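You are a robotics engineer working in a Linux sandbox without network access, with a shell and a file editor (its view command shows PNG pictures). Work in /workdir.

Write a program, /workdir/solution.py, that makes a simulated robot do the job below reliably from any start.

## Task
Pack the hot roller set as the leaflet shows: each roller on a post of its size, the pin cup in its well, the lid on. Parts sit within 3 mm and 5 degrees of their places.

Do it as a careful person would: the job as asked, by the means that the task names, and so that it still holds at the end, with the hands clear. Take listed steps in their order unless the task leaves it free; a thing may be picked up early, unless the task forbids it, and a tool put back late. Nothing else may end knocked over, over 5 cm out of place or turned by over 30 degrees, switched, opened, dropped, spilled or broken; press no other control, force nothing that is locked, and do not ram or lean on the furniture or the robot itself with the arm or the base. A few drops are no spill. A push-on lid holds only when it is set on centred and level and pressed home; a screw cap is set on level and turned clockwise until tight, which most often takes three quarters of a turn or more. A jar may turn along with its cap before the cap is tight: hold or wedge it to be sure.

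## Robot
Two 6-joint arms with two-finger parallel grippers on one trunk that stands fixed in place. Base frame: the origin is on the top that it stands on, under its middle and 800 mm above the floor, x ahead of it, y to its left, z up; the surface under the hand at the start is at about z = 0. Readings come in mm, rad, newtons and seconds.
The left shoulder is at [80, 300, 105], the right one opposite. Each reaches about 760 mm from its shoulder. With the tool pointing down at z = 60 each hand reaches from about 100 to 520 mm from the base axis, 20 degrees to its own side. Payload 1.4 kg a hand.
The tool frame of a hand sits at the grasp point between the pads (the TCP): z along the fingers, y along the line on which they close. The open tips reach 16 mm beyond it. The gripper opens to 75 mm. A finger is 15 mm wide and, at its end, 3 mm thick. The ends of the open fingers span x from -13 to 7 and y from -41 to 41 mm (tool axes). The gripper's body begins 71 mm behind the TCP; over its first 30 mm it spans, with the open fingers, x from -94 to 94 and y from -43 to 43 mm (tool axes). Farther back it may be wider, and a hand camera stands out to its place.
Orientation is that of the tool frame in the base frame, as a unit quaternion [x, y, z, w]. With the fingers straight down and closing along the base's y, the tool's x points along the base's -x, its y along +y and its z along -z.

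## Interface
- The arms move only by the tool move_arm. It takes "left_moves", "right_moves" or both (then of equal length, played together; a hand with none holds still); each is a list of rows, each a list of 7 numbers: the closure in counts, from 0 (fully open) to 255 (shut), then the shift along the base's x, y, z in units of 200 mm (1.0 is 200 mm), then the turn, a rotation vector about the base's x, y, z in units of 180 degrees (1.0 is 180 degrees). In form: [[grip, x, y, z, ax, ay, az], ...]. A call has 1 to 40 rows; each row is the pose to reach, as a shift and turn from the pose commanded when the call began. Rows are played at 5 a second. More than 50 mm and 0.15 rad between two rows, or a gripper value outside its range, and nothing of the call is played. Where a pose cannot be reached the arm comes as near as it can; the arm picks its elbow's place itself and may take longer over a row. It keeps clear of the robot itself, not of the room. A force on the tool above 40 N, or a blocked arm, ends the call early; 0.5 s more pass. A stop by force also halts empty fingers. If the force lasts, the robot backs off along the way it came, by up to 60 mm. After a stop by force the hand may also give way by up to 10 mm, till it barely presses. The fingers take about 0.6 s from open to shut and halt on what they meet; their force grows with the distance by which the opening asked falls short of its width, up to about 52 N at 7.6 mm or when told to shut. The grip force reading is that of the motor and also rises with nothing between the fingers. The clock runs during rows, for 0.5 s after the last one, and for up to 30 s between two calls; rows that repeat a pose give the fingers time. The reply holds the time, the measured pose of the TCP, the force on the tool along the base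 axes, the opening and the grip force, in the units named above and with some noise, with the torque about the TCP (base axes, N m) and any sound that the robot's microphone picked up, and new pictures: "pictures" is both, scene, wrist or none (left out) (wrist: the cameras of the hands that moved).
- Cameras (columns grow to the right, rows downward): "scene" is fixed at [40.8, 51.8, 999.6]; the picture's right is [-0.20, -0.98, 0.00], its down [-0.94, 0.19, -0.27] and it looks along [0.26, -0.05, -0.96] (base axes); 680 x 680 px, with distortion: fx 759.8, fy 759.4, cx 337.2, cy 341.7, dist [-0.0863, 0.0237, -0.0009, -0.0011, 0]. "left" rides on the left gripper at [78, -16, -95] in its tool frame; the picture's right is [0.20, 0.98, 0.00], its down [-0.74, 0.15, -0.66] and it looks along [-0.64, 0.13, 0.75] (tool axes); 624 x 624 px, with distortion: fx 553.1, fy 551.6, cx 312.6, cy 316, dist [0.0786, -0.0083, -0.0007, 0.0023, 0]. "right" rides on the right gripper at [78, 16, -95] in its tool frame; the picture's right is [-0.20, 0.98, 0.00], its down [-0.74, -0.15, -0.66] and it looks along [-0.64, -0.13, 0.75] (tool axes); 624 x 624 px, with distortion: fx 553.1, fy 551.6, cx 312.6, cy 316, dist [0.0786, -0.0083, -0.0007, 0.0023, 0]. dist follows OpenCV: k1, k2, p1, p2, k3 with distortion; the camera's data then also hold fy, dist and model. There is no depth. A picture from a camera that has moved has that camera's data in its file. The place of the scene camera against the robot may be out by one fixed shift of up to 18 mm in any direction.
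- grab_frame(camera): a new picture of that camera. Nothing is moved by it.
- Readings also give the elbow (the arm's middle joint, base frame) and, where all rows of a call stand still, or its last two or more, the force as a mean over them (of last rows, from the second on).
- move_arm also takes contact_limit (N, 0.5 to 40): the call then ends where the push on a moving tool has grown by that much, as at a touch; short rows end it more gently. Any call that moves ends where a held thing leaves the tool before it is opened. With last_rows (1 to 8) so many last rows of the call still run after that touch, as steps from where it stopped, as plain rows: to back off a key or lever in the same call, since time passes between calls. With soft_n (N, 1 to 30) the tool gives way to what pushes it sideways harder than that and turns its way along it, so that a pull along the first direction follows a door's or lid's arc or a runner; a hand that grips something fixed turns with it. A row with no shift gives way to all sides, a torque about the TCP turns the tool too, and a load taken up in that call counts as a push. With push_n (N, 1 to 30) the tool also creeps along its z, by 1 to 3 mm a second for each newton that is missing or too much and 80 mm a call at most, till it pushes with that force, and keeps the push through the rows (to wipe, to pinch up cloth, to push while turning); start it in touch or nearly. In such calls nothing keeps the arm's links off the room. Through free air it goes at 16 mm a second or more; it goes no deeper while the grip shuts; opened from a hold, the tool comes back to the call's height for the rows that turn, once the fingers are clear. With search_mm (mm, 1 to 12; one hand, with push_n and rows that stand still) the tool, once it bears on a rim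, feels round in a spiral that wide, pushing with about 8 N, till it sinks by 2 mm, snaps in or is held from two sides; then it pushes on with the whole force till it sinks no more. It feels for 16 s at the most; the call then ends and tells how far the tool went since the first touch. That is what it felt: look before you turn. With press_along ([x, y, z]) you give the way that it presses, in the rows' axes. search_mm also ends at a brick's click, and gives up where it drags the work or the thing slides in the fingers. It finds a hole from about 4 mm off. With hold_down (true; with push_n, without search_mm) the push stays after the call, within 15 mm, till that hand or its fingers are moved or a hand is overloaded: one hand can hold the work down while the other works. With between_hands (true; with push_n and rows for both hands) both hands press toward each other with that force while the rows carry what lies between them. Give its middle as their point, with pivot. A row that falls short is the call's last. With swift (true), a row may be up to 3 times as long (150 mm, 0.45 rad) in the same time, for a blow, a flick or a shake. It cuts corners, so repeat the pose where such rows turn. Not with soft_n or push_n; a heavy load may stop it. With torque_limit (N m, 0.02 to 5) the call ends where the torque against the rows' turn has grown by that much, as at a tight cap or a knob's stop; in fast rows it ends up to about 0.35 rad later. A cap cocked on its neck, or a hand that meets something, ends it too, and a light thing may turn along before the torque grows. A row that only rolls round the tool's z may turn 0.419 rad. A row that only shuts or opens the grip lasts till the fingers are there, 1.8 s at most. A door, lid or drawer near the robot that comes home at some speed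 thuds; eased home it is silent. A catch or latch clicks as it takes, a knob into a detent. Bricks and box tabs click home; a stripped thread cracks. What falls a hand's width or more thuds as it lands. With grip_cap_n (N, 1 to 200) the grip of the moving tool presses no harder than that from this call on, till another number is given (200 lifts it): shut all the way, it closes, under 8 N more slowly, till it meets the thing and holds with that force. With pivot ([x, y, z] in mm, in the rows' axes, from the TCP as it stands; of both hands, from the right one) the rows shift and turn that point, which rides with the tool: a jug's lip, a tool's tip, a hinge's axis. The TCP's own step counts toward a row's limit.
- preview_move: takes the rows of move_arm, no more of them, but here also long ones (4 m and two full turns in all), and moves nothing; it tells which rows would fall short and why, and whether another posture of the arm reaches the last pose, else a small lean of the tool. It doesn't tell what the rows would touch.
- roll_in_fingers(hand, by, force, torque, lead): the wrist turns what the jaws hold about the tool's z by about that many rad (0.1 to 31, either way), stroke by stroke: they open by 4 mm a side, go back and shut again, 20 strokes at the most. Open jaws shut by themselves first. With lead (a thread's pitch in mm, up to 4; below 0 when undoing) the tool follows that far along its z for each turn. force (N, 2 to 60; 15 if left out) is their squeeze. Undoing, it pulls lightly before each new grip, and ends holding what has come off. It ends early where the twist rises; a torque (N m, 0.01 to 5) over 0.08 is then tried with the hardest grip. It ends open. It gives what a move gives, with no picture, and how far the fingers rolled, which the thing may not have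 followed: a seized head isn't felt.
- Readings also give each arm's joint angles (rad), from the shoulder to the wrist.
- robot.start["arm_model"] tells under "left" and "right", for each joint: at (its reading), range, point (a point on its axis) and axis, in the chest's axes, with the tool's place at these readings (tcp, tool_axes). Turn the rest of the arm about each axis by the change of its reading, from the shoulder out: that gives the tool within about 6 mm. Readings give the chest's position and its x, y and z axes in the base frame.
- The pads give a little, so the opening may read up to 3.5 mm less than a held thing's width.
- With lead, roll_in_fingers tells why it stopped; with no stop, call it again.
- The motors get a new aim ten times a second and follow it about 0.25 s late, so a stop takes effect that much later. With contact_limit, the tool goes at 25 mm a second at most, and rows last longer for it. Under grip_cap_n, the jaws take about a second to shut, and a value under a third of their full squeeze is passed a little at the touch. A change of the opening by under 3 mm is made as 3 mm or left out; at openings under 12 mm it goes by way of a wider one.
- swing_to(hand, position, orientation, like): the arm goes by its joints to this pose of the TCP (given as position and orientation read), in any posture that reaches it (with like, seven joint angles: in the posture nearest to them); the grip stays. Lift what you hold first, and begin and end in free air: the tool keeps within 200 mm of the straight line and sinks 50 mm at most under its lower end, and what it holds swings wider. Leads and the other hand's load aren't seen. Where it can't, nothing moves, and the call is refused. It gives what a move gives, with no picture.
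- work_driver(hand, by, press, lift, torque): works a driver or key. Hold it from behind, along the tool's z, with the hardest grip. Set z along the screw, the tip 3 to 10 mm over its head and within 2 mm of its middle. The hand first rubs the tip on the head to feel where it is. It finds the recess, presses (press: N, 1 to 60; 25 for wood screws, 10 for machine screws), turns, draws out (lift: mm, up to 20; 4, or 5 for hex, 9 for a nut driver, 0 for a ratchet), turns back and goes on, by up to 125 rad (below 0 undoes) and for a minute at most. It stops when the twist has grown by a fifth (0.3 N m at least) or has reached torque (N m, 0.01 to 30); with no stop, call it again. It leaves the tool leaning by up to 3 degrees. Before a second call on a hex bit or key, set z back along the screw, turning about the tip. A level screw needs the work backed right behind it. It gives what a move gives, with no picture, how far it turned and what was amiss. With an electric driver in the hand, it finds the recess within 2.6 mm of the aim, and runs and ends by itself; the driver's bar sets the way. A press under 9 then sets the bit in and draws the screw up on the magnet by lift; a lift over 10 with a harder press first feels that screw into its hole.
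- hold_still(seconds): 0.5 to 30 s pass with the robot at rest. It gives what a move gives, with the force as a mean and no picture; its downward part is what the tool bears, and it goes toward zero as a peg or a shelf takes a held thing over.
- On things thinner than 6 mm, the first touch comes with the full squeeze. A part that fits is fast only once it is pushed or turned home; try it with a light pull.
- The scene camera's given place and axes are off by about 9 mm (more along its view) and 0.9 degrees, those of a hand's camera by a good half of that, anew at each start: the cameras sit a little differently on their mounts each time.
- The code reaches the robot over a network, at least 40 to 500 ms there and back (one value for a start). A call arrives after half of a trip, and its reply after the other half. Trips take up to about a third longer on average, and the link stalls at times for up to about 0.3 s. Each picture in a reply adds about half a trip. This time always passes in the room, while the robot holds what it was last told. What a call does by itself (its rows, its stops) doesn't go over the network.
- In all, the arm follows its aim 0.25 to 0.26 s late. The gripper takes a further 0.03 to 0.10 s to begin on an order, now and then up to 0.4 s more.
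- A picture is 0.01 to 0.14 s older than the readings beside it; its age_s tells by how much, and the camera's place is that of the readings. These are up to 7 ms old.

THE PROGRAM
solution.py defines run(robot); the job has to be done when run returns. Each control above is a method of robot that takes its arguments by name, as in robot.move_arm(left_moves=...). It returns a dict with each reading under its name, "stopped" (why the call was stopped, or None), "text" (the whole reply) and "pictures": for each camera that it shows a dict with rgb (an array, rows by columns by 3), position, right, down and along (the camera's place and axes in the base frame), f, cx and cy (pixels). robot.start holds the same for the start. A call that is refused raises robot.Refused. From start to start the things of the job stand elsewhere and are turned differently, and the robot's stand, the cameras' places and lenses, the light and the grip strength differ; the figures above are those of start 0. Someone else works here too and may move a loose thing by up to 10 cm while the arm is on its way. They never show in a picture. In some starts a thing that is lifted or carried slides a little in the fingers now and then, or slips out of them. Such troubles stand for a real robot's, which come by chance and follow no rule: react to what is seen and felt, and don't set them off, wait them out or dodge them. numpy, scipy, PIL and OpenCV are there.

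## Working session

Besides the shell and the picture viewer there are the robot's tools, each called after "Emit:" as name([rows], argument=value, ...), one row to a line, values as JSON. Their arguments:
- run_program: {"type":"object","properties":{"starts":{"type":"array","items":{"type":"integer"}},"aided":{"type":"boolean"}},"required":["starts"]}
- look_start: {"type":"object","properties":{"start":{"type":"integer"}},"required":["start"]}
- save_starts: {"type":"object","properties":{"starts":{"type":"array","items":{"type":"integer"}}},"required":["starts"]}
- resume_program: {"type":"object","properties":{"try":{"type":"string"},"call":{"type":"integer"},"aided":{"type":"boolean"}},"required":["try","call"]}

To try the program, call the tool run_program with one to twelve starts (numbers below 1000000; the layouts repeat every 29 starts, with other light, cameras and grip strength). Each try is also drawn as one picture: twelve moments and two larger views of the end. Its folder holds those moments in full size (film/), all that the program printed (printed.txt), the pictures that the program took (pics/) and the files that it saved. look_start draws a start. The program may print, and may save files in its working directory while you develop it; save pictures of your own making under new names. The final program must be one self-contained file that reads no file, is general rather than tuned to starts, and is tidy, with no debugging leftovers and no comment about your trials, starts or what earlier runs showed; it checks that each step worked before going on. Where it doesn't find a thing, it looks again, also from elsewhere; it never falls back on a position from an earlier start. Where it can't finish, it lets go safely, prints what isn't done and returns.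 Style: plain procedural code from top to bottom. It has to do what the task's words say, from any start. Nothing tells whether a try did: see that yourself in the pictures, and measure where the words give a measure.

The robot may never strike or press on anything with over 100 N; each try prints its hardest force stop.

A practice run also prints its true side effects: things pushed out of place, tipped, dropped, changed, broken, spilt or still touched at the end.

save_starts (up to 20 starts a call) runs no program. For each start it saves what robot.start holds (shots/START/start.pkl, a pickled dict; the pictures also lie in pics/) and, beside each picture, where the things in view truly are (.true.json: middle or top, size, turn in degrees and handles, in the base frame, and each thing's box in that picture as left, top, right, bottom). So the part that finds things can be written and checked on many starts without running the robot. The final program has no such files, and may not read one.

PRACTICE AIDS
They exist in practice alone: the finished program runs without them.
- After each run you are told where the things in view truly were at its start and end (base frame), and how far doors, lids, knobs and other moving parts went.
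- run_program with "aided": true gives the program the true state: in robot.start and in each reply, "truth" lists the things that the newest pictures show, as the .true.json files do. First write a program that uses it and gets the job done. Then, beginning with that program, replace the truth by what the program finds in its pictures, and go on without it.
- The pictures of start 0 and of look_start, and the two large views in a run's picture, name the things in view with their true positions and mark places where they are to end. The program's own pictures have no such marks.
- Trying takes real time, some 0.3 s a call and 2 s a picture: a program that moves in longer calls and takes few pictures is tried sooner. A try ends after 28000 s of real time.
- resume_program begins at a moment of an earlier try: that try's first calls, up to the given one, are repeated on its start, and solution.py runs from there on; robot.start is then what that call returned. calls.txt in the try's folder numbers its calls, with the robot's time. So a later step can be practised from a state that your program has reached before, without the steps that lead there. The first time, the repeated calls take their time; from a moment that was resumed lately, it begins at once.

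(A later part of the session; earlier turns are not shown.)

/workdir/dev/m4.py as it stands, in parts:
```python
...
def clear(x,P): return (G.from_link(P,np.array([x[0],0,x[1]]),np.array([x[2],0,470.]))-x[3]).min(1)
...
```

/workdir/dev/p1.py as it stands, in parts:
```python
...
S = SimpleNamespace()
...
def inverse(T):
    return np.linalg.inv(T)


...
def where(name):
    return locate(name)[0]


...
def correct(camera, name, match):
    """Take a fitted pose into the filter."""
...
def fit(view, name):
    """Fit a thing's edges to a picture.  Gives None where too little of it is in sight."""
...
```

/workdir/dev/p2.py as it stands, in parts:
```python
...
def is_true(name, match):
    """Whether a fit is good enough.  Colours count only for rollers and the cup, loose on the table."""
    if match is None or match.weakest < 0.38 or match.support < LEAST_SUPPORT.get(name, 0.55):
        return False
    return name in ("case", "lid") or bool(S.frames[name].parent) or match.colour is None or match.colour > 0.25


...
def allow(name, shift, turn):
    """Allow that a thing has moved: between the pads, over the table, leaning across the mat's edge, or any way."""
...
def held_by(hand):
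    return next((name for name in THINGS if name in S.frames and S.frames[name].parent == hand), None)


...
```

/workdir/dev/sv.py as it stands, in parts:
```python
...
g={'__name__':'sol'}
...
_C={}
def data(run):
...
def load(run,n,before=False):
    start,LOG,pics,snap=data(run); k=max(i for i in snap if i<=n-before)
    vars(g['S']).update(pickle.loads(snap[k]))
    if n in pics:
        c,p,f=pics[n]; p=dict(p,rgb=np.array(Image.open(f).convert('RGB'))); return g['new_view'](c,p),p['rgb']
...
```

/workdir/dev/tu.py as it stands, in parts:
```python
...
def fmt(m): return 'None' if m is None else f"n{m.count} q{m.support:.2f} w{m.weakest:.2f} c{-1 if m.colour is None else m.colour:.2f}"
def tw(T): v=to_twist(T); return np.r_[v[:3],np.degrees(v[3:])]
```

```bash
cd /workdir/dev; grep -n "plan cup" ../runs/023_start86/trace.txt | head -1; awk '/plan cup/{f=1} f' ../runs/023_start86/trace.txt | cut -c1-200 | head -50
```

```text
270:[175] plan cup [122.3 192.2   2.4] left cost 12.6 gap 9 pitch 15 [100. 100.   0.   0.   0.  90.]
[175] plan cup [122.3 192.2   2.4] left cost 12.6 gap 9 pitch 15 [100. 100.   0.   0.   0.  90.]
[177] travel left [120.2 192.3  75.4] err [-0.5 -1.3 -0.1 -0.1 -0.  -0.2] F[ 0.2 -0.9 -1.7] w51.8 t412.9
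[178] look left ok mt BAD 
[178] follow cup True cp:116/.81/.79/1.0 None [120.6 193.1   3.5  -1.3  -3.9  40.1]
[179]   settle err [-0.1 -1.2  1.6  1.4 -0.2  0.5] sag [-0.1 -0.  -0.3  0.2  0.1  0. ] F[ 1.  -0.3 -0.9] w51.8 t414.8
[180] TEXT left hand out of reach, approached as far as the arm can: row 2 (row 2: the arm would meet the robot's body; short by 10.0 mm and 0.0 rad)
[180] SETBACK in glide out of reach
[181] RECOVERED
[181] plan cup [120.6 193.1   3.5] left cost 24.2 gap 9 pitch 20 [100. 100.   0.   0.   0. 120.]
[182] travel left [118.3 193.   76.4] err [-0.4  1.3 -3.1  0.6  0.5  0.4] F[ 0.4 -0.8 -0.1] w51.8 t419.8
[183] look left ok mt BAD 
[183] follow cup True cp:116/.81/.79/1.0 None [120.7 192.8   3.4  -1.4  -4.   40.1]
[183]   settle err [-0.6  0.9  1.8  0.9  0.2 -0.3] sag [-0.1 -0.2 -0.6  0.3  0.1  0.1] F[ 0.4 -0.8 -0.1] w51.8 t419.8
[184] TEXT left hand out of reach, approached as far as the arm can: row 1 (row 1: the arm would meet the robot's body; short by 4.0 mm and 0.0 rad)
[184] SETBACK in glide out of reach
[185] RECOVERED
[185] plan cup [120.7 192.8   3.4] left cost 34.3 gap 9 pitch 20 [100. 100.   0.   0.   0. 150.]
[186] travel left [118.3 192.8  76.3] err [ 0.   1.4 -2.1  0.3  0.5 -0.1] F[ 0.8  0.6 -1.6] w51.8 t425.0
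[187] look left ok mt BAD 
[187] follow cup True cp:117/.81/.78/1.0 None [120.7 192.8   3.3  -1.4  -4.   40.1]
[187]   settle err [ 0.4  1.6  2.8  0.6 -0.3  0.3] sag [-0.1 -0.3 -0.9  0.5  0.1 -0. ] F[ 0.8  0.6 -1.6] w51.8 t425.0
[188] TEXT left hand out of reach, approached as far as the arm can: row 1 (row 1: the arm would meet the robot's body; short by 6.0 mm and 0.017 rad)
[188] SETBACK in glide out of reach
[189] RECOVERED
[189] plan cup [120.7 192.8   3.3] left cost 44.2 gap 9 pitch 20 [100. 100.   0.   0.   0. 150.]
[190] travel left [118.3 192.8  76.2] err [ 0.5  1.  -2.2  0.5  0.6  0.2] F[ 0.7 -1.  -0.5] w51.8 t430.2
[191] look left ok mt BAD 
[191] follow cup True cp:116/.81/.78/1.0 None [120.8 192.7   3.1  -1.4  -3.9  40.2]
[191]   settle err [-0.1  0.8  2.7  0.7  0.  -0.2] sag [ 0.1 -0.5 -1.1  0.7  0.1  0.1] F[ 0.7 -1.  -0.5] w51.8 t430.2
[192] TEXT left hand out of reach, approached as far as the arm can: row 1 (row 1: the arm would meet the robot's body; short by 5.0 mm and 0.0 rad)
[192] SETBACK in glide out of reach
[193] RECOVERED
[193] plan cup [120.8 192.7   3.1] left cost 54.1 gap 9 pitch 20 [100. 100.   0.   0.   0. 150.]
[194] travel left [118.4 192.6  76. ] err [ 0.1  1.6 -2.   0.6  0.5  0.3] F[ 0.5  0.2 -0.4] w51.8 t435.4
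[195] look left ok mt BAD 
[195] follow cup True cp:117/.82/.78/1.0 None [120.8 192.7   3.   -1.4  -3.9  40.1]
[195]   settle err [ 0.4  1.6  3.3  0.8 -0.1  0.1] sag [ 0.1 -0.5 -1.5  0.9  0.1  0.2] F[ 0.5  0.2 -0.4] w51.8 t435.4
[196] TEXT left hand out of reach, approached as far as the arm can: row 1 (row 1: the arm would meet the robot's body; short by 5.0 mm and 0.0 rad)
[196] SETBACK in glide out of reach
[197] RECOVERED
[197] plan cup [120.8 192.7   3. ] left cost 64.2 gap 9 pitch 20 [100. 100.   0.   0.   0. 150.]
[198] travel left [118.5 192.6  75.9] err [-0.5  0.9 -0.9  0.3  0.4  0.1] F[ 1.2 -1.  -1.1] w51.8 t440.6
[199] look left ok mt BAD 
[199] follow cup True cp:117/.81/.78/1.0 None [120.9 192.7   3.   -1.4  -3.9  40.1]
[199]   settle err [-0.7  1.   3.9  0.5  0.   0.1] sag [ 0.1 -0.5 -1.7  0.9  0.1  0.1] F[ 1.2 -1.  -1.1] w51.8 t440.6
[200] TEXT left hand out of reach, approached as far as the arm can: row 2 (row 2: the arm would meet the robot's body; short by 10.0 mm and 0.017 rad)
[200] SETBACK in glide out of reach
[201] RECOVERED
[204] travel left [166.  591.2 180. ] err [ 2.9  2.5 -0.6  1.  -0.   0.5] F[-0.1 -1.2 -1. ] w51.8 t461.4
[204] RECOVERED
```

```bash
cd /workdir/dev; awk '/plan cup/{f=1} f' ../runs/023_start81/trace.txt | cut -c1-170 | head -75
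```

```text
[173] plan cup [ 76.4 134.8   0. ] right cost 2.6 gap 9 pitch 10 None
[175] travel left [165.8 591.3 180. ] err [ 2.3  1.1  0.3  0.2 -0.2  0.4] F[-0.1  0.5  0.9] w28.9 t437.8
[177] travel right [ 76.5 134.8  73. ] err [ 0.   0.4 -1.8 -0.3  0.2  0.4] F[0.2 2.7 0.9] w51.9 t450.0
[178] look right ok mt BAD 
[178] follow cup True cp:97/.66/.60/1.0 None [ 76.2 135.1  -0.2   0.3   0.2 105.1]
[178]   settle err [ 0.1  0.   3.2 -0.6  0.3 -0.5] sag [-0.1 -0.3  0.2 -0.2  0.  -0.1] F[0.2 2.7 0.9] w51.9 t450.0
[179]   glide  [ 76.4 135.1  32.8] err [ 1.   0.3  0.2  0.1 -0.   0.3] F[ 0.1  1.8 -0.1] w51.9 t452.9
[179]   settle err [ 1.   0.3  0.2  0.1 -0.1 -0.3] sag [-0.1 -0.3  0.2 -0.2  0.  -0.1] F[ 0.1  1.8 -0.1] w51.9 t452.9
[180] grip (0, 18) F[-0.3 -2.6 -0.4] w33.5 t455.0
[181]   glide  [ 77.4 135.6  58.2] err [-0.2 -0.7 -3.9 -0.1  0.3 -0.1] F[-0.1  0.5  0.2] w33.5 t457.0
[181] == take cup None [None, 'cup']
[183] travel right [305.6 -29.9 118.2] err [-0.2 -0.6 -2.7  0.2  0.2 -0.2] F[-1.7 -1.6 -2.2] w33.5 t465.8
[184] look right ok ce ld BAD 
[184] follow cup True cp:98/.58/.55/1.0 right [  7.2   0.   32.1 -12.1   0.    0.7]
[185]   glide  [316.1 -29.5  98.2] err [ 0.6  0.7  2.  -0.2 -0.1  0.1] F[1.5 1.5 1.6] w33.5 t468.5
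[186] look right ok ce ld BAD 
[186] follow cup True cp:98/.60/.57/1.0 right [ 6.4 -0.2 32.9 -9.7 -0.   0.3]
[190]   settle err [ 0.4  0.5  0.4  0.3 -0.2  0.7] sag [-0.1 -0.3  0.2 -0.2  0.  -0.2] F[ 1.1  0.5 -0.4] w33.5 t475.0
[191]   DIP [ 0.5  0.4 12.3  0.8 -0.8 -0. ] F[1.7 2.1 4.6] w33.5 t477.3
[192]   glide  [311.  -29.4  98.4] err [-2.  -1.4 -1.3  0.1  0.3 -0. ] F[1.6 1.5 0.4] w33.5 t478.8
[193] look right ok ce ld BAD 
[193] follow cup True cp:98/.57/.56/1.0 right [ 6.6  0.1 32.6 -9.6 -0.2  0.3]
[194]   settle err [ 0.4 -0.   0.6  0.4 -0.6  0. ] sag [-0.1 -0.3  0.  -0.2  0.  -0.2] F[-0.2  0.  -0.2] w33.5 t480.9
[195]   DIP [ 0.5  0.  11.9  0.4 -0.6  0. ] F[1.6 1.6 4.2] w33.5 t483.2
[196]   glide  [313.9 -29.5  98.3] err [ 0.1 -0.2  0.1 -0.  -0.3  0.2] F[-0.5  0.4  1. ] w33.5 t484.6
[197] look right ok ce ld BAD 
[197] follow cup True cp:98/.57/.56/1.0 right [ 6.5  0.  32.8 -9.6 -0.3  0.4]
[199]   settle err [ 0.1  0.5  1.2  0.8 -1.1  0.3] sag [-0.1 -0.2 -0.1 -0.1  0.  -0.2] F[0.6 1.2 0.3] w33.5 t488.2
[200]   DIP [-0.2 -0.2 11.1  0.3 -0.5  0.3] F[-0.3  1.6  6.8] w33.5 t490.5
[201]   glide  [317.2 -29.4  98.7] err [ 0.6 -2.5 -0.2  0.2  0.1 -0.2] F[ 0.6 -0.5 -0.9] w33.5 t491.9
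[202] look right ok ce ld BAD 
[202] follow cup True cp:100/.57/.53/.9 right [ 6.1 -0.2 33.3 -9.3 -0.1  0.4]
[203]   settle err [0.6 0.3 0.2 0.6 0.9 0.3] sag [-0.  -0.2 -0.1 -0.2  0.  -0.1] F[-1.8 -1.9 -1.5] w33.5 t494.2
[204]   DIP [ 0.8  0.6 11.5  0.4 -0.3  0.1] F[2.4 3.4 5.1] w33.5 t496.8
[205]   glide  [317.  -26.2  99.2] err [-0.5 -0.6  0.3 -0.1  0.1 -0.1] F[ 1.1  0.6 -0.1] w33.5 t498.2
[206] look right ok ld BAD 
[206] follow cup True cp:99/.60/.55/1.0 right [ 6.2 -0.2 33.  -9.4 -0.   0.3]
[207]   settle err [0.3 0.4 1.5 0.  0.1 0. ] sag [ 0.  -0.1 -0.1 -0.1  0.  -0.1] F[-0.8  0.  -0.7] w33.5 t500.4
[208]   DIP [ 0.1  0.7 11.6  0.6 -0.7  0. ] F[2.3 1.6 4.7] w33.5 t502.8
[209]   glide  [315.2 -32.4  98.9] err [ 0.3  0.6 -2.6  0.3  0.2  0.1] F[-1.8 -1.4 -2. ] w33.5 t504.3
[210] look right ok ld BAD 
[210] follow cup True cp:99/.57/.54/1.0 right [ 6.5  0.1 32.6 -9.4 -0.2  0.3]
[211]   settle err [-0.1  0.6 -0.1 -0.1  0.2  0.5] sag [ 0.  -0.1 -0.1 -0.1  0.  -0.2] F[1.8 1.4 0.7] w33.5 t506.5
[212]   DIP [ 0.7  0.8 11.9  0.8 -0.8  0.5] F[2.6 2.5 5.3] w33.5 t508.8
[213]   glide  [320.  -31.   98.6] err [-1.2  1.1 -0.4 -0.1 -0.1 -0.2] F[-0.1 -0.2 -0.5] w33.5 t510.2
[214] look right ok ce ld BAD 
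[214] follow cup True cp:98/.60/.55/1.0 right [ 6.4  0.1 32.7 -9.3 -0.3  0.4]
[220]   settle err [-0.2 -0.3 -1.4 -0.7  0.3 -0. ] sag [-0.1 -0.1 -0.2 -0.1  0.  -0.1] F[-0.9 -1.3 -1. ] w33.5 t519.4
[221]   DIP [ 0.2  0.2 11.4  0.6 -0.6 -0. ] F[2.6 2.4 4.3] w33.5 t521.8
[222]   glide  [312.8 -28.   98.7] err [ 2.2 -1.6  1.4 -0.1 -0.1  0.1] F[-0.5  0.4 -1.1] w33.5 t523.3
[223] look right ok ce ld BAD 
[223] follow cup True cp:98/.58/.57/1.0 right [ 6.3  0.  32.8 -9.3 -0.3  0.3]
[224]   settle err [ 0.4 -0.  -0.7 -0.1  0.  -0.1] sag [ 0.  -0.1 -0.2 -0.1  0.   0. ] F[ 0.7  0.  -0.4] w33.5 t525.6
[225]   DIP [ 0.8  0.7 11.6  0.6 -0.5 -0. ] F[2.6 2.4 4.8] w33.5 t528.0
[225] SETBACK in seat the cup does not go in
[226] RECOVERED
[227] travel right [318.7 -29.5 118.1] err [-1.5  1.5  2.2 -0.4 -0.3  0.1] F[3.1 2.6 0.3] w33.5 t531.6
[228] look right ok ld BAD 
[228] follow cup True cp:99/.64/.60/1.0 right [  6.5  -0.2  32.8 -10.4  -0.    0.2]
[229]   glide  [318.4 -29.4  98.9] err [ 0.5  0.1 -1.3  0.   0.1  0.2] F[-0.6 -0.5 -1.1] w33.5 t534.3
[230] look right ok ce ld BAD 
[230] follow cup True cp:98/.59/.58/1.0 right [ 6.4  0.1 32.7 -9.3 -0.4  0.3]
[230]   settle err [ 0.5 -0.2  1.1  0.3 -1.  -0.1] sag [-0.  -0.1 -0.2 -0.1  0.1 -0.1] F[-0.6 -0.5 -1.1] w33.5 t534.3
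[231]   DIP [ 1.  -0.4 12.3  0.5 -0.8 -0. ] F[1.  2.2 5.4] w33.5 t537.4
[232]   glide  [319.1 -29.4  98.7] err [ 0.6 -0.5 -0.3  0.1 -0.2 -0.1] F[ 0.7  0.6 -0.1] w33.5 t538.8
[233] look right ok ld BAD 
[233] follow cup True cp:98/.58/.56/1.0 right [ 6.3  0.1 32.7 -9.3 -0.3  0.4]
[233]   settle err [ 0.6 -0.3  1.3 -0.1 -0.2  0.1] sag [-0.  -0.1 -0.2 -0.   0.1 -0.1] F[ 0.7  0.6 -0.1] w33.5 t538.8
[234]   DIP [-0.  -0.9 11.1  0.3 -0.6  0. ] F[2.1 3.  5.5] w33.5 t542.1
[235]   glide  [321.1 -29.4  98.7] err [-0.8 -0.5 -0.3  0.1 -0.1  0. ] F[-1.7 -1.5 -0.7] w33.5 t543.5
[236] look right ok ld BAD 
[236] follow cup True cp:98/.58/.56/1.0 right [ 6.3  0.2 32.7 -9.1 -0.5  0.4]
[237]   settle err [-0.2  0.   0.8  0.1 -0.3 -0. ] sag [-0.1 -0.  -0.3 -0.   0.1 -0.1] F[-1.6 -2.  -1.7] w33.5 t545.8
[238]   DIP [-0.4  0.2 11.4  0.3 -0.3 -0. ] F[0.  1.9 4. ] w33.5 t548.2
[239]   glide  [317.2 -29.4  98.7] err [ 1.  -1.4 -0.6  0.2  0.2  0. ] F[-0.8 -1.  -1.3] w33.5 t549.5
```

```bash
cd /workdir/dev; python3 sv.py 023_start81:184 186 197 214; grep "look right\|travel right\|stock right" ../runs/023_start81/trace.txt | awk -F'[][]' '$2<178' | cut -c1-150; grep "DIP\|SETBACK\|==" ../runs/023_start81/trace.txt | awk -F'[][]' '$2>330' | cut -c1-130
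```

```text
[1] travel right [ 165.8 -591.3  180. ] err [-0.2 -0.1  0.3  0.2  0.1 -0.5] F[-0.1 -0.8  1.7] w74.9 t4.9
[11] travel right [255.7 -36.4 190. ] err [-0.3  0.4  2.2 -0.3 -0.4  0.5] F[1.9 1.2 3. ] w74.9 t46.9
[12] look right ok ce s1 BAD 
[13] travel right [241.4  97.4 160. ] err [ 0.2 -0.6 -0.9  0.2  0.1  0. ] F[-2.4 -4.9 -2.7] w74.9 t50.2
[14] look right ok ce m1 s1 BAD 
[15] travel right [335.3 -24.5 190. ] err [ 0.2  0.1 -2.2 -0.1  0.3  0.1] F[-1.7 -0.3 -1.8] w74.9 t55.4
[16] look right ok ce m1 s1 BAD 
[18] travel right [246.7 -71.5 295.2] err [-1.3 -0.   0.3 -0.2 -0.1 -0.5] F[-0.9  0.6 -0.6] w74.9 t66.4
[19] stock right camera missing l1 l2 l3 m2 m3 s2 s3 cp True packed 0
[20] travel right [225.3 102.  297.6] err [ 1.   0.1 -1.9  0.3  0.1  0.5] F[-0.8 -1.3 -0.7] w74.9 t75.2
[21] stock right camera missing l3 m3 s3 True packed 0
[23] travel right [ 165.8 -591.3  180. ] err [ 0.1 -1.   1.7 -0.3 -0.1  0.1] F[ 0.1 -0.1  0.4] w74.9 t89.1
[32] travel right [172.9 251.6 255. ] err [ 1.1  0.2 -2.3 -0.  -0.2 -0.1] F[-1.  -1.3 -0.3] w74.9 t129.2
[33] stock right camera missing  True packed 0
[35] travel right [ 165.8 -591.3  180. ] err [ 1.8 -1.5 -2.6 -0.1  0.4 -0. ] F[ 0.5 -3.9  2.6] w74.9 t145.2
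[177] travel right [ 76.5 134.8  73. ] err [ 0.   0.4 -1.8 -0.3  0.2  0.4] F[0.2 2.7 0.9] w51.9 t450.0
[334]   DIP [ 1.   0.4 12.   0.5 -0.8 -0. ] F[1.6 1.4 5.4] w33.5 t705.4
[338]   DIP [-0.5  0.5 12.2  0.3 -0.6 -0.1] F[2.1 1.9 4.9] w33.5 t711.3
[343]   DIP [ 0.4  0.3 12.6  0.7 -0.7 -0.1] F[2.5 1.2 6.4] w33.5 t718.8
[346]   DIP [ 1.   1.2 12.6  0.5 -0.7  0.1] F[1.  2.4 5.9] w33.5 t723.5
[351]   DIP [-0.6  0.5 12.8  0.6 -0.4  0. ] F[2.5 2.7 5.6] w33.5 t731.0
[357]   DIP [-0.   0.5 13.2  0.5 -0.6  0.3] F[2.1 1.9 6.8] w33.5 t739.8
[360]   DIP [-0.3 -0.1 12.8  0.4 -0.4  0. ] F[2.6 1.8 5.7] w33.5 t744.7
[360] SETBACK in seat the cup does not go in
[367]   DIP [ 1.4  0.7 12.3  0.9 -0.8 -0.1] F[2.4 2.1 6.7] w33.5 t755.5
[371]   DIP [-0.7  0.1 12.1  0.8 -0.6  0. ] F[2.1 0.1 5.1] w33.5 t761.5
[375]   DIP [ 0.7  0.8 12.5  0.8 -0.7 -0.1] F[1.8 1.7 5.1] w33.5 t767.4
[380]   DIP [ 0.5 -0.1 12.9  0.6 -0.3 -0.1] F[1.6 1.  6.3] w33.5 t774.8
[383]   DIP [-0.2  0.7 10.9  0.8 -0.7 -0. ] F[2.5 2.6 4.7] w33.5 t779.7
[387]   DIP [ 0.2  0.3 11.9  0.5 -0.6  0. ] F[2.4 3.  5.2] w33.5 t785.8
[391]   DIP [-0.2  0.2 12.6  0.8 -0.6  0.1] F[2.2 1.7 4.5] w33.5 t791.7
[397]   DIP [ 0.2 -0.2 12.2  0.5 -0.7 -0.1] F[1.5 2.3 4.1] w33.5 t800.9
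[397] SETBACK in seat the cup does not go in
[404]   DIP [ 0.7  1.   1.9  0.3  0.3 -0.1] F[2.5 2.6 1.2] w33.5 t811.7
[408] == seat cup True [None, None]
[417] == take lid None [None, 'lid']
[432]   DIP [-0.1 -0.  -0.5 -0.1 -0.1 -0. ] F[ 1.1  1.8 -0.7] w17.6 t864.3
[438] == seat lid True [None, None]
```

View /tmp/a.png

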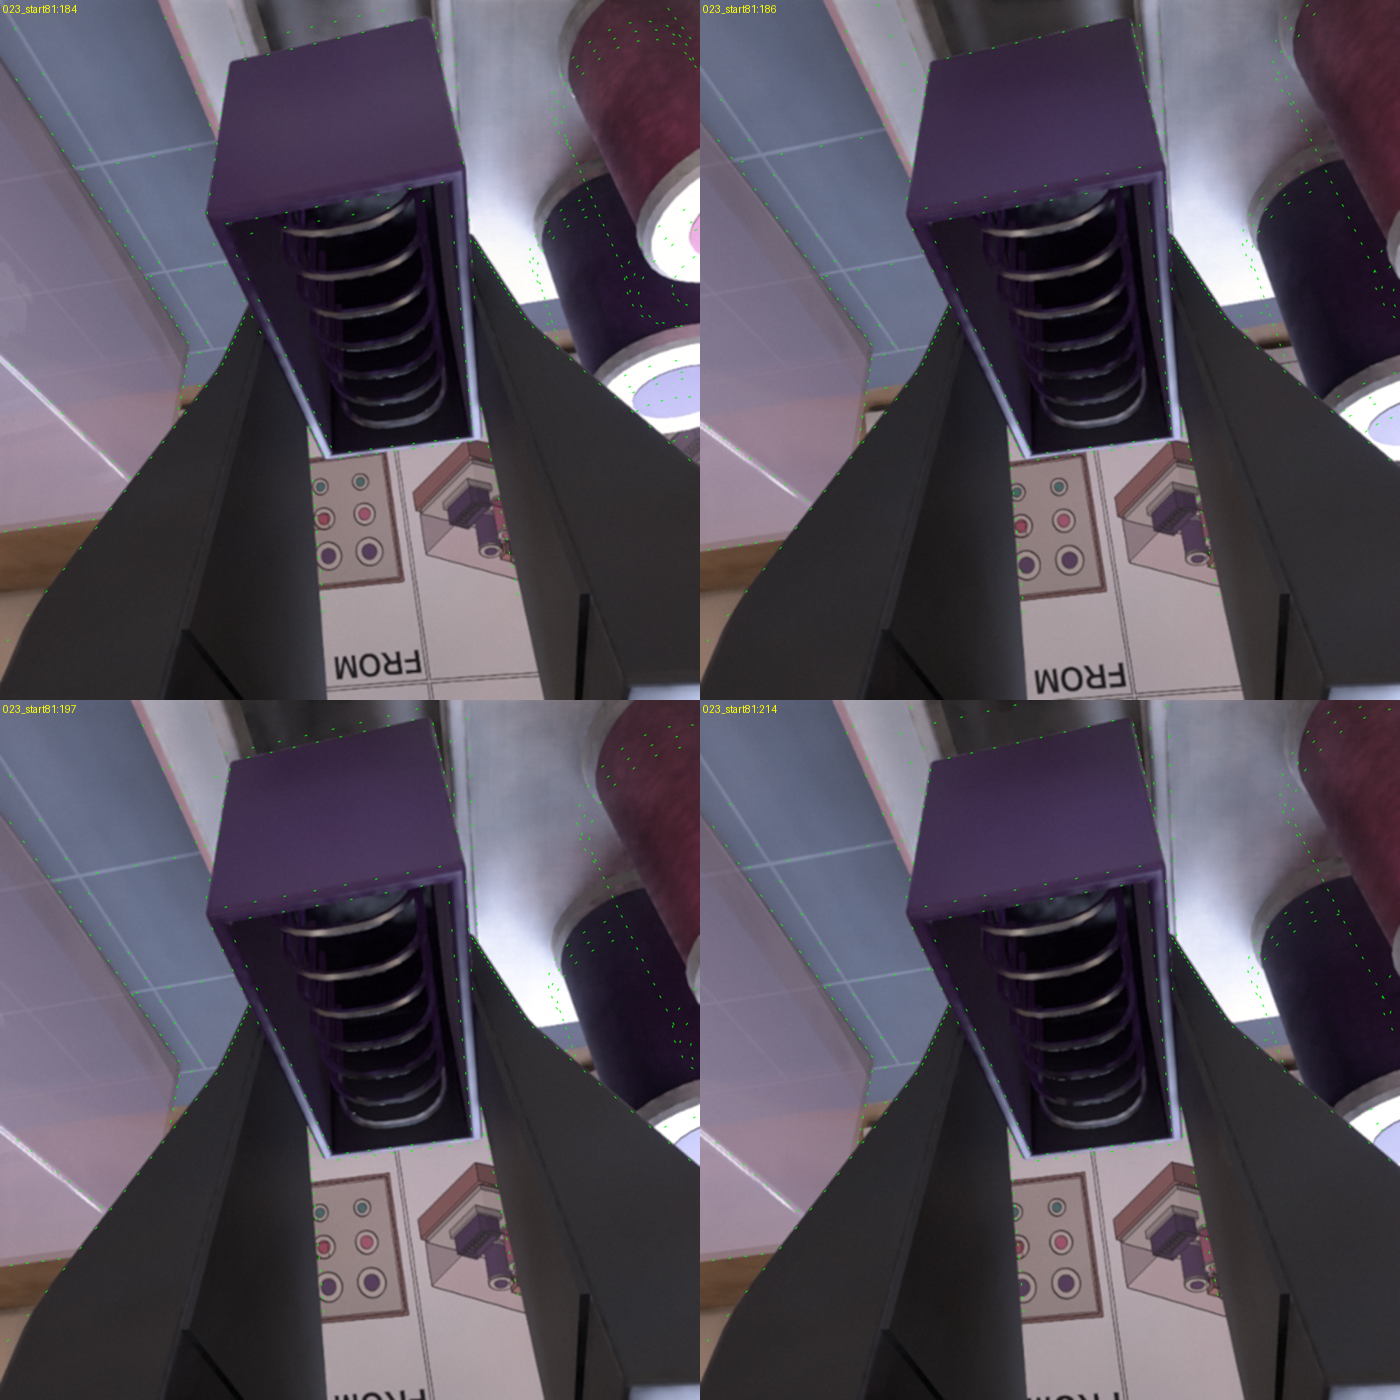

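```bash
cd /workdir/dev; cat > z4.py <<'E'
from sv import *
G=g['SimpleNamespace'](**g); S=G.S
run='023_start81'
start,LOG,pics,snap=data(run)
for n in sorted(pics):
    if n<36 or 170<n<200 or 395<n<420:
        v,rgb=load(run,n)
        print(n,pics[n][0],*(f"{k} {G.tw(G.where(k))[[0,1,2,5]].round(1)}" for k in ('case','mat','lid') if k in S.frames),'R base',G.tw(S.frames['right base'].pose)[:3].round(1),np.degrees(S.arms['right'].offsets).round(1))
E
python3 z4.py; awk -F'[][]' '$2>=397 && $2<=410' ../runs/023_start81/trace.txt | cut -c1-170
```

```text
3 left case [317.1  59.5   5.    4. ] R base [  59.8 -300.     0. ] [0. 0. 0. 0. 0. 0.]
5 left case [317.5  60.    5.    3.2] R base [  59.8 -300.     0. ] [0. 0. 0. 0. 0. 0.]
7 left case [311.   57.4   5.    1.1] R base [  59.8 -300.     0. ] [0. 0. 0. 0. 0. 0.]
9 left case [312.   60.5   5.    1.2] R base [  59.8 -300.     0. ] [0. 0. 0. 0. 0. 0.]
12 right case [306.2  55.2   5.1   0.4] R base [  66.4 -298.5    1.1] [-0.   0.1 -0.   0.7  0.3 -0.3]
14 right case [305.9  54.6   5.1   0.4] R base [  69.1 -298.4    1.4] [-0.1  0.3 -0.   1.3 -0.4 -0.3]
16 right case [306.5  54.8   5.1   0.4] R base [  74.5 -298.9    0.9] [-0.   0.   0.1  1.4 -0.7 -0. ]
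19 right case [306.6  54.7   5.1   0.3] mat [306.4  54.5   5.3   0.3] lid [ 307.8 -209.9    5.     0.2] R base [  74.7 -299.2    0.2] [-0.1 -0.   0.3  1.5 -0.6  0.2]
21 right case [306.5  54.4   5.1   0.4] mat [306.3  54.4   5.2   0.3] lid [ 307.8 -210.1    4.9    0.2] R base [  75.2 -298.4    0.2] [-0.1  0.3  0.3  1.5 -0.3 -0. ]
26 left case [306.3  54.2   5.2   0.3] mat [306.2  54.2   5.2   0.3] lid [ 307.8 -210.4    4.9    0.3] R base [  74.8 -298.4    0.2] [-0.1  0.3  0.3  1.6 -0.3  0. ]
28 left case [306.2  54.1   5.2   0.3] mat [306.1  54.1   5.1   0.3] lid [ 307.3 -210.     4.9    0.2] R base [  74.6 -298.3    0.1] [-0.2  0.2  0.3  1.6 -0.3 -0. ]
33 right case [306.2  54.1   5.2   0.3] mat [306.1  54.1   5.1   0.3] lid [ 307.3 -209.9    4.9    0.2] R base [  74.6 -298.2    0.3] [ 0.1  0.3  0.2  1.6 -0.3 -0. ]
173 left case [304.9  54.6   4.9   0.2] mat [304.9  55.1   5.1   0.1] lid [ 305.2 -209.9    4.9   -0. ] R base [  72.2 -296.6   -0.5] [ 0.   0.2  0.2  1.5 -0.3 -0. ]
178 right case [305.1  54.6   5.    0.2] mat [305.1  55.    5.1   0.1] lid [ 305.5 -209.9    5.    -0. ] R base [  72.2 -296.4   -0.6] [ 0.1  0.3  0.1  1.7 -0.4 -0.1]
184 right case [315.8  55.1   4.7   0. ] mat [304.9  54.8   5.1   0.1] lid [ 305.1 -210.2    5.    -0. ] R base [  72.9 -295.9   -2.3] [ 0.1  0.3 -0.1  1.8 -0.5  0.2]
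186 right case [310.2  55.    4.3   0. ] mat [305.   54.7   5.1   0.1] lid [ 305.1 -210.2    5.    -0. ] R base [  72.7 -296.1   -2. ] [-0.   0.4 -0.2  1.8 -0.5  0.1]
193 right case [311.   54.9   4.4  -0. ] mat [304.9  54.7   5.2   0.1] lid [ 305.1 -210.2    5.    -0. ] R base [  72.5 -296.3   -1.5] [-0.1  0.4 -0.   1.6 -0.6  0.1]
197 right case [318.3  54.8   4.5  -0. ] mat [304.9  54.7   5.2   0.1] lid [ 305.  -210.3    5.    -0. ] R base [  72.4 -296.3   -1.7] [-0.1  0.4 -0.2  1.8 -0.6 -0. ]
400 right case [311.4  52.7   4.6   0.1] mat [303.7  52.6   5.2  -0.1] lid [ 303.3 -212.5    5.    -0. ] R base [  71.1 -298.3   -0.4] [-1.   1.4 -1.2  1.8 -1.  -0.2]
402 right case [313.2  54.1   4.7  -0.2] mat [305.4  53.9   5.2   0.1] lid [ 306.  -211.1    5.     0.2] R base [  74.2 -297.9   -0.9] [-1.1  1.5 -1.4  1.9 -1.  -0.3]
408 right case [311.6  54.1   4.5  -0. ] mat [304.2  53.8   5.2   0.1] lid [ 304.8 -211.2    5.     0.2] R base [  72.8 -297.9   -0.6] [-1.1  1.6 -1.5  2.  -0.7 -0.4]
411 right case [311.3  54.    4.4  -0.1] mat [304.1  53.7   5.2   0.1] lid [ 306.3 -211.5    5.    -0.1] R base [  73.1 -297.8   -1.4] [-1.1  1.6 -1.3  2.1 -0.8 -0.2]
413 right case [311.1  53.8   4.3  -0.1] mat [304.   53.5   5.2   0.1] lid [ 308.4 -213.4    5.2   -0.3] R base [  73.1 -297.3   -2.2] [-1.   1.2 -0.8  1.9 -0.8 -0.2]
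419 right case [311.   53.7   4.2  -0.1] mat [303.9  53.5   5.2   0.1] lid [308.   48.8 131.3  89.8] R base [  73.  -297.3   -2.4] [-0.9  1.  -0.8  2.  -0.9 -0.2]
[397]   DIP [ 0.2 -0.2 12.2  0.5 -0.7 -0.1] F[1.5 2.3 4.1] w33.5 t800.9
[397] SETBACK in seat the cup does not go in
[398] RECOVERED
[399] travel right [316.4 -29.9 117.6] err [ 1.8  1.3 -0.3 -0.1 -0.3  0.4] F[1.1 2.2 1. ] w33.5 t804.4
[400] look right ok l2 m1 ld BAD 
[400] follow cup True cp:99/.63/.56/1.0 right [ 3.3  0.  33.  -3.7 -0.4  0.3]
[401]   glide  [313.1 -31.7  98.3] err [ 1.7 -0.7 -2.6  0.3  0.3  0.2] F[ 0.5  0.3 -1. ] w33.5 t807.1
[402] look right ok ce l2 m1 BAD 
[402] follow cup True cp:99/.58/.57/1.0 right [ 3.4  0.1 32.9 -3.8 -0.4  0.1]
[403]   settle err [ 0.4  0.5 -0.1 -0.   0.9  0.1] sag [-0.  -0.3  0.1 -0.2 -0.1 -0.2] F[ 0.1  0.3 -0.2] w33.5 t809.1
[404]   DIP [ 0.7  1.   1.9  0.3  0.3 -0.1] F[2.5 2.6 1.2] w33.5 t811.7
[405]   glide PRESS [314.7 -30.5  79.3] err [ 0.5  1.4  3.8 -0.4  0.1 -0. ] F[4.2 4.1 3.3] w33.5 t813.1
[406] grip (40.6,) F[-1.4 -0.9 -1.9] w40.6 t814.5
[408] look right ok ce l2 m1 ld BAD 
[408] follow cup True cp:99/.66/.54/.9 case [  0.1 -82.5  45.8   1.4  -0.7  -0.1]
[408] == seat cup True [None, None]
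[409] travel right [271.6  34.3 276.1] err [ 0.5 -1.1  0.3 -0.  -0.  -0.4] F[-0.3 -0.5 -1.6] w40.6 t821.9
[410] grip (75.0,) F[-0.4 -0.8 -1.4] w74.5 t823.3
```

```bash
cd /workdir/dev; cat > z5.py <<'E'
from sv import *
import sv
from multiprocessing import Pool
G=g['SimpleNamespace'](**g); S=G.S
def one(run):
    start,LOG,pics,snap=data(run); out=[]; tot=0
    for n in sorted(pics):
        v,rgb=load(run,n,True)
        if 'case' not in S.frames or pics[n][0]=='scene': continue
        cov=S.cov.copy(); G.allow('case',.2,.05*G.DEG); m=G.fit(v,'case'); tot+=1
        if m is None or G.is_true('case',m): continue
        S.cov=cov; T=G.where('case'); G.allow('case',4,1.5*G.DEG); m2=G.fit(v,'case')
        if G.is_true('case',m2):
            G.correct(v.camera,'case',m2); d=G.tw(G.inverse(T)@G.where('case'))
            out.append(f"{run}:{n} {G.held_by(pics[n][0])} {G.fmt(m)} -> {G.fmt(m2)} {d[[0,1,5]].round(1)}")
    sv._C.clear(); return tot,out
runs=sorted(os.path.basename(d) for p in ('020','022','023') for d in glob.glob(f'/workdir/runs/{p}_*'))
with Pool(2) as p:
    for tot,out in p.imap(one,runs):
        for l in out[:4]: print(l)
        if len(out)>4: print('   ...',len(out))
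E
time python3 z5.py
```

```text
020_start72:107 None n35 q0.53 w0.47 c0.82 -> n38 q0.63 w0.47 c0.92 [-1.   2.6  0.1]
022_start79:88 large roller 2 n67 q0.57 w0.34 c0.88 -> n68 q0.80 w0.76 c0.93 [ 1.4 -2.1 -0.3]
022_start79:105 medium roller 2 n178 q0.54 w0.48 c0.75 -> n179 q0.80 w0.78 c1.00 [ 1.1 -2.2 -0.3]
022_start79:264 None n57 q0.54 w0.48 c1.00 -> n56 q0.57 w0.49 c1.00 [ 1.5 -0.7  0.1]
023_start81:186 cup n31 q0.58 w0.35 c-1.00 -> n27 q0.62 w0.46 c-1.00 [-5.6  0.2  0. ]
023_start81:197 cup n34 q0.64 w0.34 c-1.00 -> n33 q0.65 w0.39 c-1.00 [ 6.9  0.5 -0. ]
023_start81:202 cup n44 q0.62 w0.35 c-1.00 -> n40 q0.64 w0.41 c-1.00 [-2.8  0.3  0.1]
023_start81:223 cup n38 q0.61 w0.30 c-1.00 -> n31 q0.66 w0.43 c-1.00 [ 2.3 -0.1 -0. ]
   ... 7
023_start82:74 large roller 3 n151 q0.41 w0.33 c1.00 -> n145 q0.78 w0.75 c1.00 [-2.  -0.8 -0.3]
023_start83:198 cup n47 q0.51 w0.41 c-1.00 -> n40 q0.72 w0.69 c-1.00 [ 1.5 -1.8 -0.1]
023_start87:194 cup n54 q0.43 w0.38 c-1.00 -> n45 q0.72 w0.66 c-1.00 [ 4.9 -2.2 -0.4]
023_start87:200 cup n54 q0.44 w0.39 c-1.00 -> n52 q0.65 w0.44 c-1.00 [-0.7  1.9  0.2]
023_start87:246 None n29 q0.50 w0.42 c-1.00 -> n29 q0.56 w0.50 c-1.00 [-0.7  0.3 -0.8]
023_start88:44 None n151 q0.50 w0.49 c1.00 -> n151 q0.55 w0.53 c1.00 [6.2 2.5 0.1]
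023_start89:15 None n418 q0.45 w0.40 c0.99 -> n417 q0.79 w0.77 c1.00 [4.2 1.3 0. ]
023_start90:216 cup n50 q0.53 w0.49 c-1.00 -> n28 q0.76 w0.64 c-1.00 [ 6.5 -1.9 -0.7]
023_start90:222 cup n51 q0.55 w0.31 c-1.00 -> n32 q0.72 w0.47 c-1.00 [4.8 0.1 0.4]
023_start90:227 cup n50 q0.53 w0.28 c-1.00 -> n31 q0.71 w0.58 c-1.00 [ 5.5  0.2 -0. ]
023_start90:235 cup n46 q0.52 w0.25 c-1.00 -> n28 q0.66 w0.54 c-1.00 [ 8.9 -0.3 -0. ]
   ... 11
real	1m54.418s
user	3m41.733s
sys	0m1.744s
```

```bash
cd /workdir/dev; awk '/plan cup/{f=1} f' ../runs/023_start90/trace.txt | grep -n "" | grep -v "  glide\|  settle" | cut -c1-170 | awk 'NR<14 || /SETBACK|==|plan|stock|TEXT/' | head -60
```

```text
1:[207] plan cup [174.4 -82.5   5.5] right cost 3.6 gap 9 pitch 5 None
2:[208] travel right [174.7 -82.6  78.5] err [ 0.6  0.4 -0.5  0.2 -0.   0.6] F[-0.1  0.6 -0.7] w51.0 t505.7
3:[209] look right ok ce mt s1 BAD 
4:[209] follow cup True cp:137/.74/.70/1.0 None [174.1 -82.3   5.5   0.9   0.5  89.7]
8:[211] grip (0, 18) F[-1.  -0.5 -0.1] w33.7 t510.5
10:[212] == take cup None [None, 'cup']
11:[213] travel right [ 295.5 -237.8  118.1] err [-1.   0.6 -0.   0.3 -0.1 -0.1] F[1.5 0.2 0.8] w33.7 t519.1
12:[214] look right ok ce l1 m2 ld BAD 
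13:[214] follow cup True cp:109/.66/.56/.8 right [ 2.1 -0.3 33.7 -5.2 -0.5 -0.3]
15:[216] look right ok ce ld BAD 
16:[216] follow cup True cp:110/.67/.56/.9 right [ 2.2 -0.2 33.7 -5.4 -0.6 -0.3]
18:[220]   DIP [ 0.3  0.6  9.5  0.2 -0.9  0.1] F[0.9 0.3 5.5] w33.7 t528.3
20:[222] look right ok ce ld BAD 
54:[253] SETBACK in seat the cup does not go in
99:[292] SETBACK in seat the cup does not go in
143:[329] == seat cup True [None, None]
144:[329] plan cup [ 367.7 -236.6   50.1] right cost 1.6 gap 9 pitch 5 None
153:[334] == take cup None [None, 'cup']
171:[349] == seat cup True [None, None]
175:[352] stock right camera missing  True packed 10
176:[352] plan lid [ 293.  -417.9    5.4] right cost 3.0 gap 9 pitch 20 None
185:[357] == take lid None [None, 'lid']
220:[419] TEXT right hand out of reach, approached as far as the arm can: row 5 (row 5: joint 4 at its end (1 is at the shoulder); short by 4.0 mm and 0.035 rad)
221:[419] SETBACK in settle out of reach
222:[420] TEXT right hand out of reach, approached as far as the arm can: row 1 (row 1: joint 4 at its end (1 is at the shoulder); short by 6.0 mm and 0.0 rad)
223:[420] SETBACK in recover out of reach
224:[421] TEXT right hand out of reach, approached as far as the arm can: row 1 (row 1: joint 4 at its end (1 is at the shoulder); short by 5.0 mm and 0.0 rad)
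225:[421] SETBACK in recover out of reach
226:[422] TEXT right hand out of reach, approached as far as the arm can: row 1 (row 1: joint 4 at its end (1 is at the shoulder); short by 5.0 mm and 0.0 rad)
227:[422] SETBACK in recover out of reach
228:[423] TEXT right hand out of reach, approached as far as the arm can: row 1 (row 1: joint 4 at its end (1 is at the shoulder); short by 6.0 mm and 0.0 rad)
229:[423] SETBACK in recover out of reach
230:[424] TEXT right hand out of reach, approached as far as the arm can: row 1 (row 1: joint 4 at its end (1 is at the shoulder); short by 6.0 mm and 0.0 rad)
231:[424] SETBACK in recover out of reach
232:[425] TEXT right hand out of reach, approached as far as the arm can: row 1 (row 1: joint 4 at its end (1 is at the shoulder); short by 6.0 mm and 0.0 rad)
233:[425] SETBACK in recover out of reach
234:[426] TEXT right hand out of reach, approached as far as the arm can: row 1 (row 1: joint 4 at its end (1 is at the shoulder); short by 5.0 mm and 0.0 rad)
235:[426] SETBACK in recover out of reach
```

```bash
cd /workdir/dev; awk -F'[][]' '$2>=326 && $2<=419' ../runs/023_start90/trace.txt | cut -c1-165; python3 sv.py 023_start90:352 359 361 363
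```

```text
[326]   glide PRESS [ 363.2 -237.9   75. ] err [ 2.3  0.6  3.3 -0.1 -0.7  0.1] F[-0.1  0.6  2.9] w33.7 t685.1
[327] grip (40.6,) F[ 0.4  0.1 -1.3] w40.7 t686.4
[329] look right ok  BAD 
[329] follow cup True cp:102/.71/.54/1.0 case [  6.2 -84.3  44.9   1.8  -0.3   0.3]
[329] == seat cup True [None, None]
[329] plan cup [ 367.7 -236.6   50.1] right cost 1.6 gap 9 pitch 5 None
[330] travel right [ 367.7 -237.4  123.1] err [ 0.5 -0.4 -0.6  0.1 -0.5  0. ] F[-1.4  0.1 -0.4] w51.7 t691.9
[331] look right ok ld BAD 
[331] follow cup True cp:110/.68/.52/1.0 case [  6.5 -84.1  44.5   2.5   0.1  -0.1]
[331]   settle err [ 0.6  0.2  5.4 -0.7 -1.1  0.2] sag [-0.1  0.1 -0.4  0.   0.  -0.1] F[-1.4  0.1 -0.4] w51.7 t691.9
[332]   glide  [ 368.1 -237.7   82.7] err [ 0.1 -0.  -0.1 -0.  -0.1 -0. ] F[-1.1  0.7 -0.8] w51.7 t695.0
[332]   settle err [ 0.1 -0.  -0.1  0.  -0.1  0. ] sag [-0.1  0.1 -0.4  0.1  0.  -0.1] F[-1.1  0.7 -0.8] w51.7 t695.0
[333] grip (0, 18) F[-1.5 -0.7  0.2] w33.7 t697.1
[334]   glide  [ 368.7 -237.7  107.6] err [ 0.5  0.2 -1.6  0.   0.   0. ] F[ 1.7  1.2 -0.3] w33.7 t699.0
[334] == take cup None [None, 'cup']
[335] travel right [ 362.1 -236.7  117.9] err [-0.1 -0.7 -1.  -0.1  0.2  0.3] F[ 0.4 -0.8 -0.1] w33.7 t700.2
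[336] look right ok ld BAD 
[336] follow cup True cp:105/.60/.58/.9 right [ 2.9 -0.9 30.9 -4.1  1.7  0.2]
[337]   glide  [ 362.3 -236.7   96.9] err [ 1.1  0.3  0.5  0.  -0.  -0.3] F[-3.7 -1.4 -2.9] w33.7 t702.7
[338] look right ok ce BAD 
[338] follow cup True cp:97/.65/.58/.8 right [ 2.8 -0.8 31.1 -4.   1.4  0.1]
[340]   settle err [ 0.3 -0.  -0.9 -0.3  0.7 -0.3] sag [-0.  -0.1 -0.4  0.1  0.  -0. ] F[-3.  -0.3 -1.3] w33.7 t705.9
[341]   DIP [ 1.5 -0.3 10.9  0.1 -0.7 -0.2] F[3.6 1.7 4.8] w33.7 t708.9
[342]   glide  [ 362.4 -236.6   97.3] err [ 0.1 -0.7  1.1 -0.  -0.  -0.1] F[-1.6 -0.3 -2.3] w33.7 t710.2
[343] look right ok ce ld BAD 
[343] follow cup True cp:100/.63/.56/.8 right [ 4.4 -0.3 30.2 -7.7  0.7  0.6]
[344]   settle err [0.3 0.5 0.8 1.1 0.  0. ] sag [-0.  -0.1 -0.4  0.1  0.1  0. ] F[1.5 1.1 1.2] w33.7 t712.5
[345]   DIP [ 1.1 -0.2  3.3 -0.1 -0.2  0.1] F[ 3.5 -0.3  0.8] w33.7 t715.0
[346]   glide PRESS [ 367.4 -236.8   77.6] err [ 0.9  0.1  4.2  0.1 -0.1  0.1] F[1.8 0.1 6.1] w33.7 t716.3
[347] grip (40.6,) F[-0.5 -0.3 -1.2] w40.7 t717.5
[349] look right ok ld BAD ce:114/.24/.23/.6
[349] follow cup True cp:106/.65/.55/1.0 case [  0.3 -84.2  45.1   1.1   0.4  -0.5]
[349] == seat cup True [None, None]
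[350] travel right [ 334.6 -179.4  268.5] err [-1.7 -0.5  2.2 -0.4 -0.3 -0.4] F[-2.1  0.2 -2.2] w40.7 t726.4
[351] grip (75.0,) F[-1.8  0.9 -1.8] w74.6 t727.7
[352] find right camera ce[294,-151,5]
[352] stock right camera missing  True packed 10
[352] plan lid [ 293.  -417.9    5.4] right cost 3.0 gap 9 pitch 20 None
[353] travel right [ 293.2 -418.1  145.9] err [ 1.   1.5 -1.4 -0.3  0.4  0.3] F[ 1.7 -0.2 -0.2] w35.6 t737.5
[354] look right ok  BAD 
[354] follow lid True ld:111/.77/.73/.8 None [ 293.  -417.1    5.2    0.1    0.    -0.4]
[354]   settle err [ 0.5  0.5  3.4  0.5  0.9 -0.4] sag [-0.1 -0.2 -0.1 -0.  -0.  -0.1] F[ 1.7 -0.2 -0.2] w35.6 t737.5
[355]   glide  [ 293.  -417.2  105.7] err [ 0.6 -0.6  2.2  0.1 -0.2 -0.3] F[-1.4  0.6 -0.3] w35.6 t740.2
[355]   settle err [ 0.6 -0.6  2.2 -0.2 -0.2  0.2] sag [-0.1 -0.1 -0.  -0.1 -0.   0. ] F[-1.4  0.6 -0.3] w35.6 t740.2
[356] grip (0, 45) F[-1.8  0.9  0.9] w17.6 t742.3
[357]   glide  [ 293.6 -417.7  132.9] err [-3.1  1.9 -5.2 -0.6  1.   0.2] F[-0.5 -1.2 -3.4] w17.6 t744.1
[357] == take lid None [None, 'lid']
[358] travel right [ 276.1 -162.8  253.2] err [-1.6 -1.7 -2.3 -0.6  0.6  0.6] F[-0.7 -0.9 -3.7] w17.6 t750.5
[359] look right ok mt l2 l3 m1 m3 s1 BAD 
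[359] follow lid True ld:75/.79/.74/.8 right [ 37.9  -0.4 100.2 -20.2   0.   -0.1]
[360] travel right [ 295.6 -151.9  193.5] err [ 6.6  2.   0.5  1.4 -0.2 -0.7] F[-1.4  0.1 -3.7] w17.6 t753.0
[361] look right ok ce l2 l3 m1 m3 s1 s2 BAD mt:178/.40/.38/-1.0
[361] follow lid True ld:81/.80/.77/.8 right [ 40.1  -0.5 104.1 -20.3   0.2   0.1]
[362]   glide  [ 295.  -152.5  165.7] err [11.8  3.6 15.   4.2 -1.4 -2.5] F[1.6 1.2 6. ] w17.6 t755.6
[363] look right ok l2 l3 m1 m3 s1 s2 BAD mt:170/.47/.43/-1.0
[363] follow lid True ld:82/.84/.82/.8 right [ 43.6  -1.2 102.4 -22.1   0.5   0.4]
[371]   settle err [17.2  9.5 10.6  1.8 -3.7  2.2] sag [-0.3  1.1  1.5  4.2 -0.7  1.7] F[-0.6  1.1  6.3] w17.6 t771.7
[372]   DIP [ 10.8 -18.3  20.6  -5.3  -2.8   2. ] F[ 2.1 -1.  15.4] w17.6 t774.6
[373]   glide  [ 294.9 -152.4  165.4] err [ 9.2  5.6  7.7  2.4 -1.9 -3.2] F[1.3 0.5 9.5] w17.8 t776.3
[374] look right ok l3 m1 m3 s1 s2 BAD mt:147/.36/.33/-1.0
[374] follow lid True ld:85/.82/.78/.8 right [ 52.8  -3.3  96.8 -28.    1.6   0.9]
[382]   settle err [18.3 10.2 11.   2.5 -4.3  2.2] sag [-0.2  2.1  3.   8.  -0.4  2.3] F[ 3.9  1.3 14.5] w18.0 t792.7
[383]   DIP [ 10.3 -17.2  17.4  -4.9  -2.9   2.5] F[ 4.1 -1.8 19.6] w18.0 t795.5
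[384]   glide  [ 297.  -153.1  164.4] err [ 9.6  6.6  8.2  1.9 -2.3 -3.9] F[ 3.4  0.1 13.9] w18.0 t797.2
[385] look right ok l3 m1 m3 s1 s2 BAD mt:147/.39/.36/-1.0
[385] follow lid True ld:90/.79/.73/.8 right [ 60.9  -5.4  90.  -34.    2.9   1.3]
[393]   settle err [14.2 12.9  7.5  3.  -3.   2.2] sag [-0.1  2.8  4.2 11.5  1.2  4. ] F[ 5.4 -0.9 14.9] w18.7 t813.5
[394]   DIP [ 15.3 -14.3  14.5  -4.3  -3.9   2.3] F[ 6.6 -1.6 20.8] w18.7 t816.4
[395]   glide  [ 293.1 -154.1  163. ] err [10.6  8.   4.9  1.1 -3.1 -4. ] F[ 6.1  0.2 14.8] w18.7 t818.1
[396] look right ok l3 m1 m3 s1 s2 BAD mt:113/.24/.17/-1.0
[396] follow lid True ld:94/.79/.73/.8 right [ 67.7  -8.   82.2 -40.9   4.3   2.9]
[404]   settle err [13.6 14.7  8.   2.6 -2.2  1.2] sag [-0.   3.1  4.5 15.1  2.7  8.4] F[ 7.   0.5 15.9] w20.2 t835.1
[405]   DIP [ 17.3 -11.3  14.8  -2.5  -4.4   0.2] F[ 8.4 -1.8 19.9] w20.7 t838.0
[406]   glide  [ 296.2 -153.9  160.9] err [ 6.2  7.2  6.2  0.4 -3.  -0.9] F[ 7.3  0.4 14.5] w20.9 t839.7
[407] look right ok l2 l3 m1 m3 s1 s2 BAD 
[407] follow lid True ld:97/.75/.68/.8 right [ 72.1 -18.6  73.7 -45.5  10.1   6.5]
[415]   settle err [ 8.1 10.8  5.8  2.2 -1.8  0.8] sag [ 0.   3.5  5.1 17.5  4.6  9.6] F[ 6.1  0.2 16.1] w22.7 t854.7
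[416]   DIP [13.1 -6.3 15.5 -1.8 -3.7 -0.1] F[ 9.3 -1.9 23.5] w23.1 t857.4
[417]   glide  [ 293.7 -159.1  158.9] err [ 4.7  9.7  6.2 -0.5 -3.3 -1.3] F[ 7.7  1.7 15.2] w23.1 t858.9
[418] look right ok l2 l3 m1 m3 s1 s2 BAD 
[418] follow lid True ld:103/.57/.48/.8 right [ 76.9 -28.7  63.  -49.1  16.1   5.5]
[419] TEXT right hand out of reach, approached as far as the arm can: row 5 (row 5: joint 4 at its end (1 is at the shoulder); short by 4.0 mm and 0.035 rad)
[419] SETBACK in settle out of reach
```

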